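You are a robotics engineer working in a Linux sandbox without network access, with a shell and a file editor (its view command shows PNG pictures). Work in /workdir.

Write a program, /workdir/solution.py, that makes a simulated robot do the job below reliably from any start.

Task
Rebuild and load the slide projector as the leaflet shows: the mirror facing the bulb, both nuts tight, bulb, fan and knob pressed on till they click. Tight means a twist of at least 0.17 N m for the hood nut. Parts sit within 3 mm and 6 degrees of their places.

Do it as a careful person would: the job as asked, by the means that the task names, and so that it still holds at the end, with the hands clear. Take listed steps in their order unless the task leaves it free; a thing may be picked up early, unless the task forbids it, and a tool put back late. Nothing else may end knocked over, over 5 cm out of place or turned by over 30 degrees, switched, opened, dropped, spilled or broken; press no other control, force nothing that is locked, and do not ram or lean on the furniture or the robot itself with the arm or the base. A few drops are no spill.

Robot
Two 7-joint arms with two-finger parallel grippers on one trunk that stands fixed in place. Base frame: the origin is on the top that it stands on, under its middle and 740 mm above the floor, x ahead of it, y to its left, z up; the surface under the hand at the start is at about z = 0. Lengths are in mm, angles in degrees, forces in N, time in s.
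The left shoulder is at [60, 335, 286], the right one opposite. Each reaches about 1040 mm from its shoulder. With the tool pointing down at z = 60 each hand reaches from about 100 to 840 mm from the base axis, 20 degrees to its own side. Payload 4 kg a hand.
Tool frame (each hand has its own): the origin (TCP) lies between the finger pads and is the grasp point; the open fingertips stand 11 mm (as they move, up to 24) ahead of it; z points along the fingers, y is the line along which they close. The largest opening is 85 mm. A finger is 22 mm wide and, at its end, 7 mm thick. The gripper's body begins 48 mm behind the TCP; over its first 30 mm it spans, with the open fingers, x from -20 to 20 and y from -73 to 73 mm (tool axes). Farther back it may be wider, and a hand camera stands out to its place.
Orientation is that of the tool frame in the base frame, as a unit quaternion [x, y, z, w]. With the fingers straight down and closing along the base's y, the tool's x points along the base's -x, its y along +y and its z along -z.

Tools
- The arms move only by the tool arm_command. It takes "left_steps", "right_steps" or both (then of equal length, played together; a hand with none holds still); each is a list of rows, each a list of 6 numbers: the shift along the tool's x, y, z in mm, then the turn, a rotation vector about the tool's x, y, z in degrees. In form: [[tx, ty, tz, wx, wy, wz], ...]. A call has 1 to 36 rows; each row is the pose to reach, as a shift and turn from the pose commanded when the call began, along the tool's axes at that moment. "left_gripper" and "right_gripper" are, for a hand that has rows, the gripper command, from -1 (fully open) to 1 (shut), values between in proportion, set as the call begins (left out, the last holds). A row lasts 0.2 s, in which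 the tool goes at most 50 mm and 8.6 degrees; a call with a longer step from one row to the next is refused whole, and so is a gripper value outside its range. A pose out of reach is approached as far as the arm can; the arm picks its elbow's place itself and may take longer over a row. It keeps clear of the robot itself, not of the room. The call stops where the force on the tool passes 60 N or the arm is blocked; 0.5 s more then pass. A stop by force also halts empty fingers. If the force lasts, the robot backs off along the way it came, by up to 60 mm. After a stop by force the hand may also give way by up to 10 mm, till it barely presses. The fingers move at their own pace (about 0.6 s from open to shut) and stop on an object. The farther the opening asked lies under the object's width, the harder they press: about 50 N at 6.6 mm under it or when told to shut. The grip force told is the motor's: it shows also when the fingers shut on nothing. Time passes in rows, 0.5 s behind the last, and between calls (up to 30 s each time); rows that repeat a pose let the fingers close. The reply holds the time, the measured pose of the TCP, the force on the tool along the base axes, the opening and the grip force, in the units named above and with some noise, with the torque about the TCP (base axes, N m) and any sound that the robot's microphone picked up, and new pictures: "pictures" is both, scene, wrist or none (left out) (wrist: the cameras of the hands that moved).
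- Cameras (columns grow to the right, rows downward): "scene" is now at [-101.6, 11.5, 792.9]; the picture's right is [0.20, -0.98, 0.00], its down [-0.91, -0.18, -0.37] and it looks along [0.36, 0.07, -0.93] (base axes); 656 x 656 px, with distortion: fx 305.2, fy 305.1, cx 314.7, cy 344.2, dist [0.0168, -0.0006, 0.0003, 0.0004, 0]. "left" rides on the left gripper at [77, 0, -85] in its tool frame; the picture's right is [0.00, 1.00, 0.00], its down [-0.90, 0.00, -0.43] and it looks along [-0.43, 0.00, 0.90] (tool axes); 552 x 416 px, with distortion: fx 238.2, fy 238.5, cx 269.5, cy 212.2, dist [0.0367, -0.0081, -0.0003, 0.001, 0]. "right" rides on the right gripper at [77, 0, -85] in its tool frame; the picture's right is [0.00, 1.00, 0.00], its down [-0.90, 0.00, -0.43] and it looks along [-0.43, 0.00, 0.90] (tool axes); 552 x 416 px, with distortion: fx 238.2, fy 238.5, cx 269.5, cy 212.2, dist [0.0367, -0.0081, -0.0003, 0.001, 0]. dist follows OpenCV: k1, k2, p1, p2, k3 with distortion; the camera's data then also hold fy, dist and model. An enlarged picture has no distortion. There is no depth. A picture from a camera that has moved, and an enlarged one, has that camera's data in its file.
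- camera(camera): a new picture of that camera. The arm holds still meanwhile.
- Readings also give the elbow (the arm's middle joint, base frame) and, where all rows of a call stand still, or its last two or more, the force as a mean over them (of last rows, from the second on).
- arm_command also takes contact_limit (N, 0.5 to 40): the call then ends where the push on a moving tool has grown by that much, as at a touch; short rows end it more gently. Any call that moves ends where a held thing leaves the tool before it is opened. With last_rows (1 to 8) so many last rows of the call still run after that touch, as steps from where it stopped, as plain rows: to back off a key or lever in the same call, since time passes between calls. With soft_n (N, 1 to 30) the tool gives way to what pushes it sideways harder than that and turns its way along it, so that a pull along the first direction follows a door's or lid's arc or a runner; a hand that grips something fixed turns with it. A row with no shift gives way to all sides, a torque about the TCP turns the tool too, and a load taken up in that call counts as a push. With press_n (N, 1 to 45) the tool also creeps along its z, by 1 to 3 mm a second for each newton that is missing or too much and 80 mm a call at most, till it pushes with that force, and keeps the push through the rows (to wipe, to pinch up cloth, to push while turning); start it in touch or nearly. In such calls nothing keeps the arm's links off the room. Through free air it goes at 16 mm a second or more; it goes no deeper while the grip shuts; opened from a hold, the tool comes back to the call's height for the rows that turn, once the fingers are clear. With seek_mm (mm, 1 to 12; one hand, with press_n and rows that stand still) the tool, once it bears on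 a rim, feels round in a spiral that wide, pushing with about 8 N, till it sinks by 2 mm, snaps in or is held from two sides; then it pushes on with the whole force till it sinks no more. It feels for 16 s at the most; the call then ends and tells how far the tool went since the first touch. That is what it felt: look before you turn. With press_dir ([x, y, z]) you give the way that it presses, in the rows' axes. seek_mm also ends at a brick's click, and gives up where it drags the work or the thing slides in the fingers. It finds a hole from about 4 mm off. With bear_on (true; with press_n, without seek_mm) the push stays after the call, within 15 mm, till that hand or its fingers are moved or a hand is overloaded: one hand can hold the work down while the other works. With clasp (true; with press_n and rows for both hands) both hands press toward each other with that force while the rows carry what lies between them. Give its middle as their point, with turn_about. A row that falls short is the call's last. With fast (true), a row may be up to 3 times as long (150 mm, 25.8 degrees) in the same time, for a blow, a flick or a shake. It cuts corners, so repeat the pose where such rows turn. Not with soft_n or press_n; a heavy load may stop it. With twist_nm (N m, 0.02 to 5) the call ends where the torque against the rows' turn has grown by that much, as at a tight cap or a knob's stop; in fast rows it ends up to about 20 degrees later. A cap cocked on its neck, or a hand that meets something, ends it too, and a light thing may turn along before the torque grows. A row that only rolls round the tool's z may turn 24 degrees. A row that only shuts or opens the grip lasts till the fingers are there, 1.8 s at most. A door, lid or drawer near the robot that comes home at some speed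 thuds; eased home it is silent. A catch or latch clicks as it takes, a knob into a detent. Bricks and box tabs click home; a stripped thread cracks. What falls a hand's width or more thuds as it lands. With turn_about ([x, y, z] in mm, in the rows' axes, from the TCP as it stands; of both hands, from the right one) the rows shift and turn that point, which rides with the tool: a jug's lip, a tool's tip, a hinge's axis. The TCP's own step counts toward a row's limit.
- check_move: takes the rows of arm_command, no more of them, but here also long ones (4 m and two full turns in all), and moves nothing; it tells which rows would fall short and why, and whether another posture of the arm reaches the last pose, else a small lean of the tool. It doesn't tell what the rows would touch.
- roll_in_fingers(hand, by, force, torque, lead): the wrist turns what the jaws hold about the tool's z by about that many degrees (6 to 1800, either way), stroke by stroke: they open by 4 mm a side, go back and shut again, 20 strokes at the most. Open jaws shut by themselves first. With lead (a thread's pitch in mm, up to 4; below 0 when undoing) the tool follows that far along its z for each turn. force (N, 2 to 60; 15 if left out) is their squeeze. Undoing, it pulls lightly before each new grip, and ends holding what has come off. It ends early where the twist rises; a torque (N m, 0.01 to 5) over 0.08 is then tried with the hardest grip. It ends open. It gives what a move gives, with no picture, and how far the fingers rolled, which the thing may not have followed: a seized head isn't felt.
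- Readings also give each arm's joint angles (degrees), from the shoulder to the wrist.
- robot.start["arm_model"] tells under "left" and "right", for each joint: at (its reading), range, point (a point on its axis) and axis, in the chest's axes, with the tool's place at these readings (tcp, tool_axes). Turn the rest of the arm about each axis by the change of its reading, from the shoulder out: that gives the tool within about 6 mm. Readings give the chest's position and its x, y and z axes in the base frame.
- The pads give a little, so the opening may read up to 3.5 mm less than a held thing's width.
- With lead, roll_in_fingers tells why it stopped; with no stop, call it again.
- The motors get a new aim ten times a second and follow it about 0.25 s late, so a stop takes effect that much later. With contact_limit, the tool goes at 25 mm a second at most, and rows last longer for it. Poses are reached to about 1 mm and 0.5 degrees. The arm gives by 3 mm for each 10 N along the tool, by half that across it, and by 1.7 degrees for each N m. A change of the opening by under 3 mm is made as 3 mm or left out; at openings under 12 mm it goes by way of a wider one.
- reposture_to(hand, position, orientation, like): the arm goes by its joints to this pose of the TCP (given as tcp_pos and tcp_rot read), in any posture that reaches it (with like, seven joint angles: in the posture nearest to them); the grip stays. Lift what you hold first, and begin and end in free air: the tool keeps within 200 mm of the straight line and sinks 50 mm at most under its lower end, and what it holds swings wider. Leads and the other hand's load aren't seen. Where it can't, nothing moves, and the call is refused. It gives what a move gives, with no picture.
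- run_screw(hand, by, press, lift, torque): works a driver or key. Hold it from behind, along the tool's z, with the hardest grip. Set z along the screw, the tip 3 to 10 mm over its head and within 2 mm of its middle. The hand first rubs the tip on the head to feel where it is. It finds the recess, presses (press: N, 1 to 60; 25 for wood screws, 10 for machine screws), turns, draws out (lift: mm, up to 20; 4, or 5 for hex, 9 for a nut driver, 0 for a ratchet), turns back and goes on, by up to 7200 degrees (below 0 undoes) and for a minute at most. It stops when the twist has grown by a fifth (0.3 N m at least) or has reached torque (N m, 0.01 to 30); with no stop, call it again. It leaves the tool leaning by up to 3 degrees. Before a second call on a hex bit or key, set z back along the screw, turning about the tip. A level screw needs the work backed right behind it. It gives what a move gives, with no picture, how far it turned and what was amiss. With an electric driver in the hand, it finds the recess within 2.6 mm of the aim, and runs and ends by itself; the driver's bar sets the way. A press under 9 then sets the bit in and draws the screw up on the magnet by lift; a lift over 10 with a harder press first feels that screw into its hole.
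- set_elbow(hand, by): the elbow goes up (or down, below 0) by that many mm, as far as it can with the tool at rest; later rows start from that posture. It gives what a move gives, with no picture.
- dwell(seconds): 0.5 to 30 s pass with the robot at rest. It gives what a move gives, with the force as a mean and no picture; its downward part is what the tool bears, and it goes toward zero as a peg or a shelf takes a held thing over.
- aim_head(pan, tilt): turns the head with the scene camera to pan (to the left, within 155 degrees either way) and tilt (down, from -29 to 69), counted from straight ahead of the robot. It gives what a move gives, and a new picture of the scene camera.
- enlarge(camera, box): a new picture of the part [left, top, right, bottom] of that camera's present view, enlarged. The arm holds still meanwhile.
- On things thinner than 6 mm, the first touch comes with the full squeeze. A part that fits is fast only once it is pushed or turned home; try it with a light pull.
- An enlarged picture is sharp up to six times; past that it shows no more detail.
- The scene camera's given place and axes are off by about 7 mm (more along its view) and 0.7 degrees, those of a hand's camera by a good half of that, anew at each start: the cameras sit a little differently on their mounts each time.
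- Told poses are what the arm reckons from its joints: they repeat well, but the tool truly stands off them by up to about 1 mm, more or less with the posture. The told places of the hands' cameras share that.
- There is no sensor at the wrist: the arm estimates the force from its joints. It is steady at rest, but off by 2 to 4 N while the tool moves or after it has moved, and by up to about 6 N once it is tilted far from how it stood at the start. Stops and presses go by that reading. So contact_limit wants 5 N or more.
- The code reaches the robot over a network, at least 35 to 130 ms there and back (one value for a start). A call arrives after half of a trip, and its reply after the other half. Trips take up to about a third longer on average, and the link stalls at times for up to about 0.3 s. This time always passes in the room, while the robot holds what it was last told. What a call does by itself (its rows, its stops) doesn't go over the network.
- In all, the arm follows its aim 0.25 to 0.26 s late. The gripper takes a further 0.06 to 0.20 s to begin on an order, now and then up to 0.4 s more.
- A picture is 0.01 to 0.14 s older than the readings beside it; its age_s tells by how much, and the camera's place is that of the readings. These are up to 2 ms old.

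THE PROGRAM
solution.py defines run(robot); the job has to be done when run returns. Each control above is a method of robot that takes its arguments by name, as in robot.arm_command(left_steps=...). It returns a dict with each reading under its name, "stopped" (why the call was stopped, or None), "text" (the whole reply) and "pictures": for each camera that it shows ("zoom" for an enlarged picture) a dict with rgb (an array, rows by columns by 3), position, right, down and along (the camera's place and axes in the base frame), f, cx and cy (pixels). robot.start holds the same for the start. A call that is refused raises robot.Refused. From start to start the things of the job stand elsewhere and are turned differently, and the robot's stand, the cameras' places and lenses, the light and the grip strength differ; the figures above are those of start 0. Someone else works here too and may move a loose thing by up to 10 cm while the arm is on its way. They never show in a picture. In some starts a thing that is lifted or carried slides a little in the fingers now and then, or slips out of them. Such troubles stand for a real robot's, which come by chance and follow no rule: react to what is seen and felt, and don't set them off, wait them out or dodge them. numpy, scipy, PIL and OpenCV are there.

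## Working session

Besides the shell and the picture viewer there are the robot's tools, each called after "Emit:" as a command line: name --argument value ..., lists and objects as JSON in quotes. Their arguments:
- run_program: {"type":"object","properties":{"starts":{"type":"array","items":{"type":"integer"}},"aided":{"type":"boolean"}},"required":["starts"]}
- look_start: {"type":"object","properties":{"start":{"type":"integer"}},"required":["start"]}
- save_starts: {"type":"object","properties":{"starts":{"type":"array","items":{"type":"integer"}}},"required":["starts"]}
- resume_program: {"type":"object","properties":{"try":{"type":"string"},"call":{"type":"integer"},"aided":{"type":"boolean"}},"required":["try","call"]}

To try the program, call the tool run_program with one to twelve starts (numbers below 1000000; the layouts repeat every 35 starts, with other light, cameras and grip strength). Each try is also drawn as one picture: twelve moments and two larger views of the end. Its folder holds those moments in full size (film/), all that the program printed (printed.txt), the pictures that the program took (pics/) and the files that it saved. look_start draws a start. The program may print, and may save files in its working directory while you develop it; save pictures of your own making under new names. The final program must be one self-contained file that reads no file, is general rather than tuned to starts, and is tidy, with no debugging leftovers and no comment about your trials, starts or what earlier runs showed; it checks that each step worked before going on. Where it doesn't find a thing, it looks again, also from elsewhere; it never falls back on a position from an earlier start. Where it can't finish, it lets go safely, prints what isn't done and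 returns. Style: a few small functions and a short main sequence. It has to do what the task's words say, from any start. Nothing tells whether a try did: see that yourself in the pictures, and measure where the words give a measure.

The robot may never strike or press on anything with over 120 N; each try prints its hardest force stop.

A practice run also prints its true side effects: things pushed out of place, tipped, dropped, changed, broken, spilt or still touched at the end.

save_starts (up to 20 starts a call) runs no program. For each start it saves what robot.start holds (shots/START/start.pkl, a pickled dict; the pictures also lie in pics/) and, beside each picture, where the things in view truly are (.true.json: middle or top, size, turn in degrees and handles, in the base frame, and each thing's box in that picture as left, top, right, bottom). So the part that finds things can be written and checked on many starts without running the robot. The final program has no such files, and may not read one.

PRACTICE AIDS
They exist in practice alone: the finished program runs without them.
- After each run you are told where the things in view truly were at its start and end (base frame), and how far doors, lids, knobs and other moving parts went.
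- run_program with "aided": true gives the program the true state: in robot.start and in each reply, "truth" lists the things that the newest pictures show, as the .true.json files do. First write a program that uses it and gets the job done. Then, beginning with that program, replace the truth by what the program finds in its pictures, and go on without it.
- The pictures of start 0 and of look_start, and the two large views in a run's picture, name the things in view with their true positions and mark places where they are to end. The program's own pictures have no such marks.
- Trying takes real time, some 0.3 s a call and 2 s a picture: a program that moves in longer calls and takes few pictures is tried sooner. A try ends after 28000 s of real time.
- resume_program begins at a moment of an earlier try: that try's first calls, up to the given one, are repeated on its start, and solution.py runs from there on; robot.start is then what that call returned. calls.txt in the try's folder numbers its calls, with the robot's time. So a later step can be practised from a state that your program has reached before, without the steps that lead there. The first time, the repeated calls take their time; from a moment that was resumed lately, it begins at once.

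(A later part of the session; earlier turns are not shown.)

View /workdir/runs/025_start115/dbg/005_locate_fan.jpg

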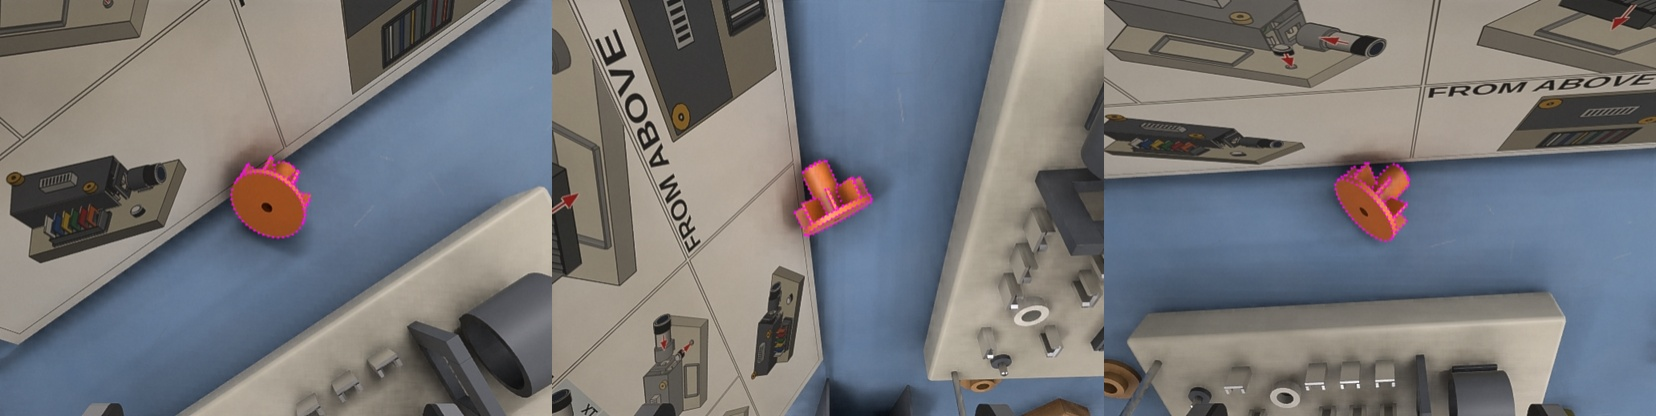

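```bash
cd /workdir; sed -n 832,850p runs/025_start105/log.txt | cut -c1-420; echo; grep -n -E 'trouble|^plan' runs/025_start106/log.txt | cut -c1-200 | head -60
```

```text
   #637 t=1860.4 arm_command left 13 [-32.3  -2.7  37.    8.1  11.6  58.5] {'left_gripper': -1.0} -> [244.9, -49.0, 259.2] F[-1.1, 1.8, 2.3] o85.2 q[ 36  16 -20 101 -12  60 -47] 
   #638 t=1863.8 arm_command left 14 [-22.8  29.9  85.1  18.    0.2  68.5] {'left_gripper': -1.0} -> [206.9, -96.0, 187.9] F[-1.0, 0.3, 1.0] o85.2 q[ 51  30 -31  95  17  60 -15] 
   #640 t=1868.2 arm_command left 18 [ 71.8 -34.4  -3.9 -16.  -27.4 -58.8] {'left_gripper': -1.0} -> [262.7, -152.8, 192.2] F[-1.3, 1.0, -0.5] o85.2 q[ 47  52 -20  56  -8  93 -50] 
   #642 t=1872.7 arm_command left 18 [-17.2 -33.7  10.4 -30.5   0.3 -51.9] {'left_gripper': -1.0} -> [249.4, -115.9, 192.7] F[0.8, 1.9, 0.4] o85.2 q[ 39  28 -13 101 -31  50 -79] 
locate green slide 1.17 1.06 [ 224.7 -145.3   20.    -3.8   89.9    3.8] [120]
match green slide 1.17 [ 224.7 -145.3   20.    -3.8   89.9    3.8] 
marks green slide [0.38 0.38 0.23 0.22 0.95 0.96 0.25 0.26] 
plan green slide 20.88 15.47 right 4 0 
   #644 t=1886.2 arm_command left 16 [ 267.9 -156.4 -311.   -15.1   19.9    3.1]  -> [384.6, 279.8, 327.3] F[-2.2, 0.2, 2.5] o85.2 q[  1  -1  10 107 -19  72 -36] 
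   #645 t=1889.1 arm_command left 12 [ 169.7 -236.1 -174.4   15.7    9.9    2.2]  -> [300.8, 599.8, 399.9] F[-1.8, 2.1, 1.0] o85.2 q[-21   6  32  84  -3  91   5] 
   #646 t=1893.8 arm_command right 19 [-126.6 -193.7   -0.2  -15.7   11.7 -108.8] {'right_gripper': -0.48235294117647065} -> [358.2, -375.6, 402.2] F[-0.6, 1.2, 1.2] o62.8 q[ 16 -11   8 101  16  80  53] 
   #647 t=1898.4 arm_command right 20 [  93.1 -126.7 -226.   -66.3   27.2 -102.1] {'right_gripper': -0.48235294117647065} -> [249.7, -190.2, 574.9] F[-0.9, -0.2, -1.5] o62.8 q[ 64 -48   2 107  21  63 125] 
   #648 t=1900.8 set_elbow right   {'by': 44.83443639116596} -> [250.0, -190.2, 575.0] F[-0.8, -0.6, 0.6] o62.8 q[ 24 -46   6 107 -19  62 169] ['right hand out of reach, approached as far as the arm can: row 1']
   #649 t=1906.6 arm_command right 36 [ 466.5 -176.2  173.2  -20.2  -42.   156.1] {'right_gripper': -0.48235294117647065} -> [99.7, -155.9, 335.8] F[-2.3, -1.2, 0.3] o62.8 q[168 -48  -1 135  36  93 175] ["right hand out of reach, approached as far as the arm can: row 26 (row 26: the arm would meet the robot's body; short by 10.0 mm and 3.0 degrees)"]
   #650 t=1912.6 arm_command right 27 [ 137.8 -157.6 -192.7   43.9  -13.2  137.9]  -> [250.3, -190.3, 575.3] F[-2.9, -0.1, -0.5] o62.8 q[105 -47  -3 107  50  87  92] 
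trouble green slide the right arm did not get there: it fell short [] 
   #651 t=1914.0 arm_command right 3 [0. 0. 0. 0. 0. 0.] {'right_gripper': -0.6423529411764706} -> [250.4, -190.2, 575.1] F[-2.8, -0.1, -0.5] o69.6 q[105 -47  -3 107  50  87  92] 
   #652 t=1914.9 arm_command right 2 [-0.7  0.5 -0.5  0.   0.  -0. ]  -> [250.4, -189.9, 576.1] F[-2.3, 0.0, -1.6] o69.6 q[105 -47  -3 107  50  87  92] 
   #653 t=1917.0 set_elbow right   {'by': 39.58258321913405} -> [250.4, -189.9, 576.0] F[-1.0, -1.0, -1.3] o69.6 q[122 -46  -5 107  58 101  82] ['right hand out of reach, approached as far as the arm can: row 1']

89:plan fan 0.84 0.01 left 0 0 
124:plan bulb 25.94 10.93 right 4 ('', array([370., 172.,   9.,  24.,  88., -24.])) 
156:plan bulb 9.54 4.64 right 8 0 
167:trouble bulb the bulb is not in the fingers ['bulb'] 
180:plan bulb 12.56 4.61 right 9 0 
195:trouble bulb it slipped out of the fingers (practice) [] 
204:plan bulb 17.21 1.18 left 12 ('', array([ 350., -112.,    9.,  -24.,   88.,   24.])) 
235:plan bulb 10.11 5.31 left 8 0 
271:plan mirror 1.67 1.06 right 0 0 
311:plan rear condenser 1.69 1.06 right 0 0 
324:trouble rear condenser it slipped out of the fingers (practice) [] 
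349:plan rear condenser 38.74 9.91 left 22 ('', array([150., 460.,   3., -24.,  88.,  24.])) 
376:trouble rear condenser the left arm did not get there: stopped in row 3 (left hand): the force on the tool changed by as much as was asked; the commanded pose now lies on the row's line, as far al
396:plan rear condenser 27.04 20.54 right 27 0 
403:trouble rear condenser the right arm did not get there: it fell short [] 
417:plan rear condenser 28.34 16.76 right 22 0 
424:trouble rear condenser the right arm did not get there: it fell short [] 
436:plan rear condenser 30.18 23.68 right 27 0 
443:trouble rear condenser the right arm did not get there: it fell short [] 
459:plan rear condenser 30.89 19.32 right 22 0 
466:trouble rear condenser the right arm did not get there: it fell short [] 
478:plan rear condenser 35.16 28.66 right 27 0 
485:trouble rear condenser the right arm did not get there: it fell short [] 
501:plan rear condenser 34.78 23.20 right 22 0 
508:trouble rear condenser the right arm did not get there: it fell short [] 
518:plan rear condenser 36.25 29.75 right 27 0 
525:trouble rear condenser the right arm did not get there: it fell short [] 
541:plan rear condenser 37.02 25.44 right 22 0 
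548:trouble rear condenser the right arm did not get there: it fell short [] 
560:plan rear condenser 37.46 7.31 left 23 ('', array([550., 360.,   3.,   0.,  90.,   0.])) 
570:trouble rear condenser the left arm did not get there: it fell short [] 
581:plan rear condenser 39.26 32.77 right 27 0 
588:trouble rear condenser the right arm did not get there: it fell short [] 
604:plan rear condenser 41.21 11.05 left 23 ('', array([550., 360.,   3.,   0.,  90.,   0.])) 
614:trouble rear condenser the left arm did not get there: it fell short [] 
625:plan rear condenser 40.71 29.13 right 22 0 
632:trouble rear condenser the right arm did not get there: it fell short [] 
643:plan rear condenser 42.25 35.76 right 27 0 
650:trouble rear condenser the right arm did not get there: it fell short [] 
666:plan rear condenser 42.34 10.40 left 22 ('', array([550., 360.,   3.,   0.,  90.,   0.])) 
700:plan rear condenser 23.30 11.03 left 27 ('optics rack', array([243., 255.,  29.,   0.,  -0.,  84.])) 
732:plan rear condenser 3.22 1.40 right 14 0 
761:plan heat filter 3.82 1.66 left 16 0 
790:plan front condenser 6.24 1.56 left 16 0 
828:plan hood 0.59 0.41 left 1 0 
857:plan rear nut 1.47 0.47 right 2 0 
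870:trouble rear nut it slipped out of the fingers (practice) [] 
879:plan rear nut 26.15 6.25 left 11 ('', array([ 334., -394.,   12.,   91.,   52.,  -91.])) 
911:plan rear nut 10.35 4.05 right 5 0 
944:plan front nut 1.86 0.32 right 0 0 
977:plan knob 1.92 0.39 right 0 0 
1011:plan lens 2.30 0.61 right 13 0 
1043:plan magazine 1.80 0.21 left 0 0 
1072:plan white slide 2.81 0.73 left 0 0 
1081:trouble white slide it slipped out of the fingers [] 
1098:plan white slide 29.09 6.39 left 51 ('', array([390., 120.,   2.,  69.,  69., -69.])) 
1114:trouble white slide it slipped out of the fingers (practice) [] 
1123:plan white slide 27.13 4.44 left 31 ('', array([390., 120.,   2.,  69.,  69., -69.])) 
1148:plan white slide 17.77 14.48 left 34 0 
1180:plan blue slide 2.23 0.66 right 0 0 
```

```bash
cd /workdir; cat t43.py; cat t12.py
```

```text
# synthetic placements: how often is a small part ungraspable?
from t12 import *
rng=np.random.default_rng(int(sys.argv[1])); names=sys.argv[2].split(','); N=int(sys.argv[3])
import collections; bad=collections.defaultdict(list); cnt=collections.Counter(); hard=collections.Counter()
for s in range(12):
    b,t=layout(s)
    for name in names:
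        part=[x for x in t.loose if x.name==name][0]; keep=part.local
        relief=t.relief([part]); room=cv2.distanceTransform(np.uint8(relief.heights[0]==0),cv2.DIST_L2,5)
        side=1 if name in('bulb','fan') else -1
        n=0
        while n<N:
            p=np.array([rng.uniform(40,610),side*rng.uniform(-160,600),0])
            T=shift(*p)@turn(z=rng.uniform(0,360))@part.rests[0]
            pts=apply(T,part.shape.scatter(200)[0])
            if room[relief.cells(pts)].min()<12 or min(norm(p[:2]-[60,335]),norm(p[:2]-[60,-335]))<88 or norm(p[:2])<110 or norm(p[:2])>720: continue
            n+=1; part.put(T); cnt[name]+=1
            f=b.strains(part,T,relief,WIDE).min()
            if f==np.inf: bad[name].append((s,p[:2].round().tolist(),round(min(norm(p[:2]-[60,335]),norm(p[:2]-[60,-335]))),int(room[relief.cells(pts)].min()),round(np.degrees(np.arctan2(T[1,2],T[0,2])))))
            elif f>12: hard[name]+=1
        part.put(keep)
for name in names:
    print(name,len(bad[name]),'hard',hard[name],'of',cnt[name])
    for x in bad[name]: print('   ',*x)
from devv import *
exec(open('src/f_job.py').read())
R=[]
HOOKS['plan']=lambda n,tot,first,arm,grip,seat: R.append(f'{n[:6]}:{tot:.1f}{arm[0]}{grip}'+('*' if seat else ''))
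class Rob: start={f'{h}_{k}':v for h in('left','right') for k,v in dict(tcp_pos=[0,0,0],tcp_rot=[0,0,0,1],force=[0,0,0],opening=85).items()}|{'text':'','left_joint angles':[0]*7,'right_joint angles':[0]*7}
def layout(s):
    b=Fitter(Rob); t=b.table; by={x.name:x for x in (*t.loose,*t.optics,*t.slides)}
    for n,(ba,l) in pickle.load(open(f'tmp/lay{s}.pkl','rb')).items(): by[n].base,by[n].local=by.get(ba),l
    t.leaflet.put(pickle.load(open(f'tmp/layout{s}.pkl','rb'))['leaflet'][1])
    t.low,t.high=np.array([-50,-550]),np.array([730,690])
    for a in b.arms: a.pose=a.rest
    m=t.optics[0]
    if m.pose[1,0]>0: m.local=m.local@turn(z=180)
    return b,t
def route(b,part):
    t=b.table; seat=t.seats[part]
    try:
        for _ in range(5):
            arm,grip,s,s0,s1=b.plan(part); part.put(s.pose(),s.base)
            if s is seat: break
    except Trouble: pass
    part.put(seat.pose(),seat.base)
if __name__=='__main__':
  for s in map(int,sys.argv[1:]):
    b,t=layout(s); R.clear(); t0=time.process_time()
    relief=Relief(union(x.shape.moved(x.pose) for x in (t.trunk,t.body,t.leaflet)))
    nv=[sum(bool(b.views(arm,apply(t.body.pose,[0,0,50]),d,[tu],[ti,-ti,ti+15,ti-15],relief)) for tu,d,ti in ((-100, 400, 10), (-100, 250, -10), (0, 330, 25), (0, 250, 0), (100, 250, 10), (100, 400, -10))) for arm in b.arms]
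    for part,seat in t.seats.items():
        route(b,part)
        try:
            top=part.shape.corners[:,2].max()
            if seat.screws: b.easiest(part, grips(24.5, 11, (4.5, 30), [0], range(0, 360, 15)))
            else: b.easiest(part,grips(0, 5, (top, top + 22), (0, 15, -15, 90, -90), range(0, 360, 30)))
        except Trouble: R.append('NOPRESS')
    print(s,nv,*R,round(time.process_time()-t0),flush=True)
```

```bash
cd /workdir; sed -n '366,376p;392,403p;417,424p;560,570p' runs/025_start106/log.txt | cut -c1-460
```

```text
   #311 t=892.5 arm_command left 36 [-426.7  -55.1 -312.2    0.    64.8  -75.3]  -> [22.3, 223.0, 579.0] F[-1.1, 0.5, 1.3] o46.0 q[ 76 -41   9  86 -20 106  50] ['the left upper arm leant on something, up to 8 N']
   #312 t=900.3 arm_command left 36 [-385.3  -29.6  201.2    1.5  -22.  -157.8]  -> [205.9, 330.2, 199.3] F[0.0, -0.1, 0.1] o46.0 q[ -3  11  22 128 -13  73   6] 
   #313 t=904.3 arm_command left 17 [  66.3 -180.4   85.9  -51.7   -5.   -75.2]  -> [137.8, 480.6, 69.5] F[-2.3, 0.4, -0.5] o46.0 q[-66  49  42 128 -40  71  24] 
   #314 t=905.7 set_elbow left   {'by': 33.18081517076246} -> [138.0, 481.1, 70.0] F[-3.0, -0.5, -0.4] o46.0 q[-76  44  26 128 -34  63  13] 
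held rear condenser 0.63 [-0.86  0.02  2.09  0.17  9.28 -0.2 ] [39]
truth err(tool) [11.38  0.7   5.28] tilt 42 mine 80.71 
   #316 t=909.4 arm_command left 5 [19.4 -0.2 15.7 -0.2 -9.3  0.3] {'contact_limit': 10} -> [136.3, 483.0, 46.9] F[-3.4, 0.8, 4.8] o46.0 q[-81  55  23 120 -33  70  16] 
held rear condenser 0.65 [-2.05  0.11  0.01  0.16  6.52 -0.16] [40]
truth err(tool) [7.82 0.77 5.71] tilt 55 mine 83.90 
   #318 t=912.8 arm_command left 3 [11.7  0.2  6.9 -0.2 -6.1  0.1] {'contact_limit': 10} -> [135.2, 484.1, 33.7] F[-1.4, 0.4, 0.9] o46.0 q[-83  61  22 116 -33  74  16] ["stopped in row 3 (left hand): the force on the tool changed by as much as was asked; the commanded pose now lies on the row's line, as far along as the tool got"]
trouble rear condenser the left arm did not get there: stopped in row 3 (left hand): the force on the tool changed by as much as was asked; the commanded pose now lies on the row's line, as far along as the tool got [] 
   #338 t=971.0 arm_command left 13 [-17.   33.3  10.3  30.3  -0.1  52.1] {'left_gripper': -1.0} -> [-44.7, 155.2, 176.5] F[-1.8, -1.1, -0.1] o84.8 q[105  15 -69 140  44  63  25] 
locate rear condenser 1.33 5.60 [-19.  122.1   3.1 -47.8  80.5  47.8] [42]
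match rear condenser 1.33 [-19.  122.1   3.1 -47.8  80.5  47.8] 
marks rear condenser [0. 0. 0. 0. 0. 0. 0. 0.] 
plan rear condenser 27.04 20.54 right 27 0 
   #340 t=984.6 arm_command left 36 [-269.6  337.7 -101.3  -29.3  -24.  -166.4]  -> [332.6, 225.6, 398.7] F[-1.8, -0.7, -0.6] o84.8 q[ 32 -15  -2 106  13  74  20] 
   #341 t=988.8 arm_command left 18 [-329.3 -181.     3.9   -4.6  -22.9 -102.9]  -> [300.3, 599.6, 399.8] F[-1.3, -1.4, -0.1] o84.8 q[-13   7  41  84  -5  91   7] 
   #342 t=992.1 arm_command right 11 [-125.5 -234.5   -1.2   -9.     0.4   -8.1] {'right_gripper': -0.388235294117647} -> [389.9, -347.5, 402.0] F[-1.2, -2.3, 1.6] o59.5 q[ -3   7  -7  83   8  97 -43] 
   #343 t=994.6 arm_command right 10 [-294.7 -125.8  -21.9   -2.4   19.3   -7.4] {'right_gripper': -0.388235294117647} -> [243.8, -61.2, 403.1] F[0.1, 0.1, -1.9] o59.5 q[  47   14  -30   79   21  106 -105] 
   #344 t=999.1 arm_command right 33 [-488.1  -75.3  156.    12.8   27.1    3.5] {'right_gripper': -0.388235294117647} -> [-21.4, 64.9, 747.7] F[3.1, 1.4, -2.0] o59.5 q[  89   11  -60   22   52  114 -149] ["right hand out of reach, approached as far as the arm can: row 16 (row 16: the arm would meet the robot's body; short by 28.0 mm and 2.0 degrees)"]
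   #345 t=1003.6 arm_command right 16 [406.   87.6 180.2 -47.6  41.2 -13.1]  -> [244.3, -61.8, 403.7] F[-0.1, 1.6, -2.0] o59.5 q[  46   14  -31   79   21  106 -106] 
trouble rear condenser the right arm did not get there: it fell short [] 
plan rear condenser 28.34 16.76 right 22 0 
   #359 t=1055.1 arm_command left 36 [-272.2  335.3 -104.1  -28.2  -23.8 -165.7]  -> [333.7, 228.5, 399.8] F[-1.8, -1.4, -1.1] o84.8 q[ 14 -16 -13 106   8  73  27] 
   #360 t=1059.3 arm_command left 18 [-326.4 -180.5    3.5   -4.4  -23.6 -102.5]  -> [299.3, 599.3, 400.0] F[-1.1, -1.8, 0.0] o84.8 q[-26   6  26  84  -3  91   4] 
   #361 t=1067.4 arm_command right 36 [-442.7 -317.5  -40.7  -22.5    5.9 -136.3] {'right_gripper': -0.388235294117647} -> [238.5, -59.3, 441.3] F[0.4, -0.7, -1.9] o59.5 q[ 38  11 -42  75  22 108  14] 
   #362 t=1071.6 arm_command right 31 [ 298.5 -394.7  208.7  -21.3  -21.9  -57.1] {'right_gripper': -0.388235294117647} -> [-11.1, 49.8, 752.0] F[5.3, -0.1, 0.1] o59.5 q[ 84  10 -66  23  52 115  24] ["right hand out of reach, approached as far as the arm can: row 13 (row 13: the arm would meet the robot's body; short by 10.0 mm and 0.0 degrees)"]
   #363 t=1080.1 arm_command right 36 [-689.   -99.4  -28.9  -14.   -58.5  124.7]  -> [382.8, -404.1, 399.4] F[0.7, 2.2, 1.0] o59.5 q[-8  6  0 84  5 96  8] 
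   #364 t=1083.5 arm_command right 14 [-80.6 195.4  23.8   6.7   3.7  47.7]  -> [300.7, -599.6, 399.7] F[2.2, 0.8, 0.3] o59.5 q[-31   6  20  83  -2  91   3] 
trouble rear condenser the right arm did not get there: it fell short [] 
plan rear condenser 37.46 7.31 left 23 ('', array([550., 360.,   3.,   0.,  90.,   0.])) 
   #488 t=1613.8 arm_command left 11 [ 58.3 -26.2  39.7 -10.7  -0.4 -18. ] {'left_gripper': -0.388235294117647} -> [-82.8, 157.7, 111.7] F[-2.4, -0.9, -0.2] o58.8 q[  18  -36 -123  131   -2   41   68] 
   #489 t=1615.5 set_elbow left   {'by': 35.12852081340755} -> [-82.5, 157.6, 111.9] F[-1.8, -1.8, -0.3] o58.8 q[   2  -28 -147  132   17   42   45] 
refit rear condenser 1.18 [-0.12 -1.23 -0.44] [0.04 0.08 0.06] [51]
   #491 t=1626.5 arm_command left 36 [-477.4  174.6 -164.8    7.5   -1.5 -143.6]  -> [289.5, 152.3, 495.2] F[-1.4, -0.3, -1.1] o58.8 q[ 14 -28 -13 101  -8  71  39] 
   #492 t=1631.1 arm_command left 20 [-415.  -187.6  -46.8   15.1  -39.5 -109. ]  -> [300.0, 598.4, 398.8] F[-1.5, -1.5, 0.1] o58.8 q[-35   6  16  83  -2  91   3] 
   #493 t=1639.0 arm_command left 36 [-524.5  185.4 -293.3  -93.5   79.3  130.5]  -> [86.6, 86.7, 693.8] F[-1.5, 0.5, -0.4] o58.8 q[ 79 -51   9 110 -28  40  70] 
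   #494 t=1644.3 arm_command left 23 [-416.5  508.4   -7.   -73.3  -38.1   85.3]  -> [-38.7, 132.8, 202.4] F[-1.8, -0.8, -0.2] o58.8 q[ 67 -30 -50 145 -13  34  95] ['left hand out of reach, approached as far as the arm can: row 19 (row 19: joint 4 at its end (1 is at the shoulder); short by 23.0 mm and 4.0 degrees)']
   #495 t=1652.3 arm_command left 36 [-357.2  116.9 -197.9   13.6  -41.6 -131.6]  -> [319.6, 197.8, 420.9] F[-1.5, -1.0, -1.8] o58.8 q[  2 -30 -18 114  -5  59  39] 
   #496 t=1656.9 arm_command left 20 [-347.5 -196.9  -42.7    4.7  -40.4 -102.7]  -> [299.4, 598.0, 400.7] F[-0.9, -1.7, -0.6] o58.8 q[-44   6   5  83  -1  91   1] 
trouble rear condenser the left arm did not get there: it fell short [] 
```

```bash
cd /workdir; for d in runs/024_start* runs/025_start*; do echo "$d $(grep -E '^(gap|inspect|confirm) heat' $d/log.txt | sed 's/heat filter//; s/  */ /g' | tr '\n' ';' | cut -c1-220)"; done; sed -n '/^plan heat filter 9.70/,/^plan front/p' runs/025_start105/log.txt | cut -c1-330
```

```text
runs/024_start70 
runs/024_start71 
runs/024_start72 
runs/024_start73 gap 0.27 [0.28 0.01 0.27] False ;inspect 1.11 [ 0.19 -0.12 -0.11] [38];confirm 1.08 ;
runs/024_start74 
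runs/024_start75 gap -1.03 [-0.29 -0.27 -1.03] False ;inspect 1.01 [ 0.19 -0.51 -0.28] [32];confirm 0.96 ;
runs/024_start76 
runs/024_start77 gap -0.34 [ 0.56 0.01 -0.34] False ;inspect 1.19 [-0.17 -0.47 -0.02] [32];confirm 0.87 ;
runs/024_start78 gap -0.78 [ 0.16 -0.35 -0.78] False ;inspect 1.11 [ 0.08 0.01 -0.14] [34];confirm 0.94 ;
runs/024_start79 gap 0.43 [-0.36 0.17 0.43] False ;inspect 1.05 [ 0.15 -0.18 -0.15] [45];confirm 0.97 ;
runs/024_start80 gap 8.35 [ 0.48 -0.77 8.35] False ;confirm 1.09 ;
runs/024_start81 gap 0.03 [ 0.3 -0.04 0.03] False ;inspect 1.21 [ 0.29 -0.3 -0.19] [38];confirm 1.03 ;
runs/025_start105 gap 0.99 [ 0.55 -0.1 0.99] False ;inspect 1.00 [-0.15 -0.05 0.01] [41];confirm 0.91 1.51 ;
runs/025_start106 gap -0.18 [ 0.38 -0.08 -0.18] False ;inspect 1.00 [ 0.01 -0.41 -0.05] [79];confirm 0.93 -0.79 ;
runs/025_start107 gap 0.59 [-0.72 -0.03 0.59] False ;inspect 0.90 [ 0.27 0.28 -0.18] [36];confirm 0.97 0.37 ;
runs/025_start109 gap -0.56 [-0.39 -0.2 -0.56] False ;inspect 1.05 [ 0.06 -0.24 -0.26] [44];confirm 1.04 -0.32 ;
runs/025_start111 gap 10.48 [-0.4 -0.5 10.48] False ;confirm 0.92 -0.22 ;
runs/025_start115 
plan heat filter 9.70 8.19 left 14 0 
   #244 t=611.1 arm_command left 8 [  3.  -32.6   8.3 -12.5  11.7  15.6] {'left_gripper': 0.5529411764705883} -> [247.1, 442.5, 187.9] F[-1.7, 2.7, 0.6] o19.2 q[-49  16 -10 119  -5  68  32] 
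   #245 t=613.0 arm_command left 7 [ -5.1 -40.3  26.1  -6.8  10.9  14.4] {'left_gripper': 0.5529411764705883} -> [227.2, 470.2, 152.3] F[0.3, 2.5, 1.3] o19.2 q[-65  20  -9 123 -12  60  66] 
refit heat filter 1.22 [-0.44  0.3   0.03] [-0.01  0.   -0.65] [36]
   #247 t=615.6 arm_command left 8 [ 1.5  2.6 70.1  0.3 -0.   0.5]  -> [228.3, 436.7, 91.5] F[-1.1, 2.3, 1.1] o19.2 q[-64  27 -12 132 -14  44  67] 
   #248 t=616.7 arm_command left 2 [-1.4 -2.9  7.2 -0.3 -0.2 -0.2] {'contact_limit': 10} -> [226.2, 436.4, 83.5] F[-0.4, 2.6, 1.4] o19.2 q[-63  29 -11 132 -13  42  67] 
   #249 t=618.4 arm_command left 6 [ 0.9  0.3 22.2 -0.   0.3  0.1] {'contact_limit': 8} -> [226.8, 425.7, 63.9] F[-0.6, 3.9, 1.5] o19.2 q[-63  32 -12 135 -15  36  68] 
   #250 t=620.0 arm_command left 3 [0. 0. 0. 0. 0. 0.] {'left_gripper': 1.0} -> [226.8, 425.7, 64.1] F[-0.3, 3.4, 2.6] o6.0 q[-63  32 -12 135 -15  36  68] 
   #251 t=622.8 arm_command left 11 [  0.   13.4 -26.9   0.    0.   -0. ] {'contact_limit': 14} -> [226.8, 426.4, 94.3] F[-1.1, 4.0, 0.4] o6.0 q[-63  26 -12 134 -14  43  66] 
   #252 t=626.5 arm_command left 15 [120.4 153.1   6.7  16.5 -10.5  26.6]  -> [340.5, 280.6, 156.8] F[-1.9, 2.8, -0.7] o6.0 q[-19  16 -24 123  -2  48  28] 
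   #253 t=630.7 arm_command left 18 [ 90.4 228.8   1.3  10.3   0.2  17.7]  -> [301.9, 40.6, 193.2] F[-1.6, 1.8, -0.1] o6.0 q[ 25  20 -32 109  13  54 -15] 
held heat filter 0.76 [-0.62 -0.74 -0.35 -0.62  0.82 -0.67] [37]
truth err(tool) [-0.46  0.7  -0.55] tilt 2 mine 1.09 
there body 0.66 [-0.    0.77 -0.69 -0.22] 
pin body 0.69 [ 0.04  0.01 -0.11  0.  ] [38]
   #255 t=636.4 arm_command left 9 [ 1.1  1.1 56.3  0.6 -0.9  1. ] {'contact_limit': 10} -> [301.8, 39.2, 136.5] F[-1.3, 2.5, -0.9] o6.0 q[ 29  26 -29 113  18  46 -19] 
held heat filter 0.99 [-0.88 -0.36  1.67 -0.57  0.57 -0.1 ] [39]
truth err(tool) [ 0.42  0.76 -1.91] tilt 1 mine 0.82 
there body 0.65 [-0.25 -0.04 -0.77 -0.02] 
pin body 0.70 [ 0.01 -0.02 -0.07  0.  ] [40]
   #257 t=638.8 arm_command left 3 [ 1.4  0.4  8.   0.6 -0.6  0. ] {'contact_limit': 10} -> [302.7, 37.8, 128.2] F[-1.6, 1.4, -1.0] o6.0 q[ 30  28 -28 112  19  46 -20] 
   #258 t=642.4 arm_command left 19 [ 0.4  0.7 35.7  0.1  0.   0.1] {'contact_limit': 12} -> [302.1, 37.5, 105.5] F[-0.3, 1.6, -3.7] o6.0 q[ 32  30 -26 114  21  43 -22] ["stopped in row 15 (left hand): the force on the tool changed by as much as was asked; the commanded pose now lies on the row's line, as far along as the tool g
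gap heat filter 0.99 [ 0.55 -0.1   0.99] False 
   #259 t=644.1 arm_command left 3 [0. 0. 0. 0. 0. 0.] {'left_gripper': 0.6941176470588235} -> [302.1, 37.5, 105.4] F[-0.2, 1.9, 0.5] o12.8 q[ 32  30 -26 114  21  43 -22] 
   #260 t=646.1 arm_command left 7 [ -1.2  -1.  -45.   -0.   -0.   -0. ]  -> [302.1, 37.9, 152.1] F[-0.8, 2.0, -1.1] o12.8 q[ 30  25 -29 110  17  50 -18] 
   #261 t=647.8 arm_command left 5 [ -0.6  -0.6 -25.   -0.    0.   -0. ]  -> [302.0, 37.9, 177.1] F[-1.1, 2.9, -1.6] o12.8 q[ 29  23 -30 108  15  54 -16] 
inspect heat filter 1.00 [-0.15 -0.05  0.01] [41]
truth err(tool) [ 0.28  1.54 -2.89] tilt 1 mine 0.01 
==== checkpoint heat_filter call 262 cpu 121.43 
plan front condenser 6.66 1.32 left 11 0 
```

```bash
cd /workdir; for d in runs/023_start* runs/024_start* runs/025_start*; do [ -s $d/log.txt ] && echo "$d $(grep -E '^(gap|press) ' $d/log.txt | awk '$1=="gap"{n=$2} $1=="press"{printf "%s:%s/%s/%s ", n,$2,$3,$4}' | cut -c1-300)"; done; grep -h '^tighten' runs/02[345]_start*/log.txt | cut -c1-60 | sort -k2 -n | awk '{printf "%s ", $2}'
```

```text
runs/023_start39 fan:16/-0.76/1 bulb:16/-1.18/1 heat:16/-1.54/0 
runs/023_start40 fan:16/-0.72/0 fan:30/-1.92/1 bulb:16/0.61/0 bulb:30/-0.59/1 knob:16/2.64/0 knob:30/1.24/1 blue:16/18.33/0 blue:30/14.23/0 blue:40/14.33/0 
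runs/023_start41 fan:16/1.19/0 fan:30/-0.11/1 bulb:16/0.65/0 bulb:30/-0.35/1 knob:16/1.06/0 knob:30/-0.14/1 lens:8/-0.13/0 red:16/14.20/0 red:30/13.20/0 red:40/13.10/0 
runs/023_start42 fan:16/1.58/0 fan:30/0.48/1 bulb:16/1.54/0 bulb:30/0.34/1 knob:16/0.95/0 knob:30/0.95/0 knob:40/0.15/1 lens:8/-7.99/0 
runs/023_start43 fan:16/0.50/0 fan:30/-0.60/1 bulb:16/-0.63/1 knob:16/2.38/0 knob:30/1.18/1 
runs/023_start44 fan:16/0.39/0 fan:30/-0.81/1 bulb:16/0.04/1 knob:16/2.46/0 knob:30/1.56/1 
runs/024_start70 
runs/024_start71 
runs/024_start72 
runs/024_start73 knob:16/2.00/0 knob:30/2.00/0 knob:40/1.00/1 lens:8/0.81/0 
runs/024_start74 
runs/024_start75 fan:16/0.01/0 fan:30/-1.09/1 bulb:16/0.56/0 bulb:30/-0.74/1 knob:16/1.93/0 knob:30/1.03/1 lens:8/-1.23/0 
runs/024_start76 
runs/024_start77 fan:16/0.65/0 fan:30/-0.55/1 bulb:16/0.94/0 bulb:30/-0.16/1 knob:16/1.45/0 knob:30/0.25/1 lens:8/1.04/0 yellow:16/-3.08/0 
runs/024_start78 fan:16/1.56/0 fan:30/0.56/1 bulb:16/1.36/0 bulb:30/0.16/1 knob:16/1.72/0 knob:30/0.62/1 lens:8/0.10/0 
runs/024_start79 fan:16/0.77/0 fan:30/-0.03/1 bulb:16/1.63/0 bulb:30/0.23/1 rear:16/17.56/0 knob:16/2.67/0 knob:30/2.67/0 knob:40/1.27/1 lens:8/-0.06/0 
runs/024_start80 fan:16/0.30/0 fan:30/-0.80/1 bulb:16/1.54/0 bulb:30/1.24/0 bulb:40/0.04/1 heat:16/-0.52/0 knob:16/2.20/0 knob:30/1.00/1 lens:8/-0.00/0 
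runs/024_start81 fan:16/-4.15/1 bulb:16/0.29/0 bulb:30/-0.91/1 knob:16/2.55/0 knob:30/1.55/1 lens:8/0.71/0 
runs/025_start105 fan:16/0.95/0 fan:30/-0.35/1 bulb:16/1.32/0 bulb:30/0.02/1 knob:16/2.71/0 knob:30/1.51/1 lens:8/0.50/0 
runs/025_start106 fan:16/1.36/0 fan:30/1.26/0 fan:40/-0.04/1 bulb:16/1.15/0 bulb:30/0.05/1 knob:16/1.49/0 knob:30/0.29/1 lens:8/0.41/0 
runs/025_start107 fan:16/0.60/0 fan:30/-0.70/1 bulb:16/0.81/0 bulb:30/-0.49/1 knob:16/1.02/0 knob:30/0.02/1 lens:8/0.06/0 
runs/025_start109 fan:16/0.66/0 fan:30/-0.44/1 bulb:16/0.81/0 bulb:30/-0.29/1 knob:16/1.86/0 knob:30/0.66/1 lens:8/0.06/0 
runs/025_start111 fan:16/1.32/0 fan:30/-0.18/1 bulb:16/1.21/0 bulb:30/0.31/1 heat:16/0.08/0 knob:16/0.87/0 knob:30/0.87/0 knob:40/-0.03/1 lens:8/1.02/0 
runs/025_start115 
-1.74 -1.43 -1.26 -1.02 -0.57 -0.38 -0.13 0.07 0.10 0.11 0.16 0.20 0.30 0.30 0.33 0.48 0.55 0.55 0.75 0.79 0.86 0.86 1.04 1.22 1.49 1.50 1.54 1.63 1.64 1.76 1.82 2.04 2.26 2.26 2.30 3.31 4.05 
```

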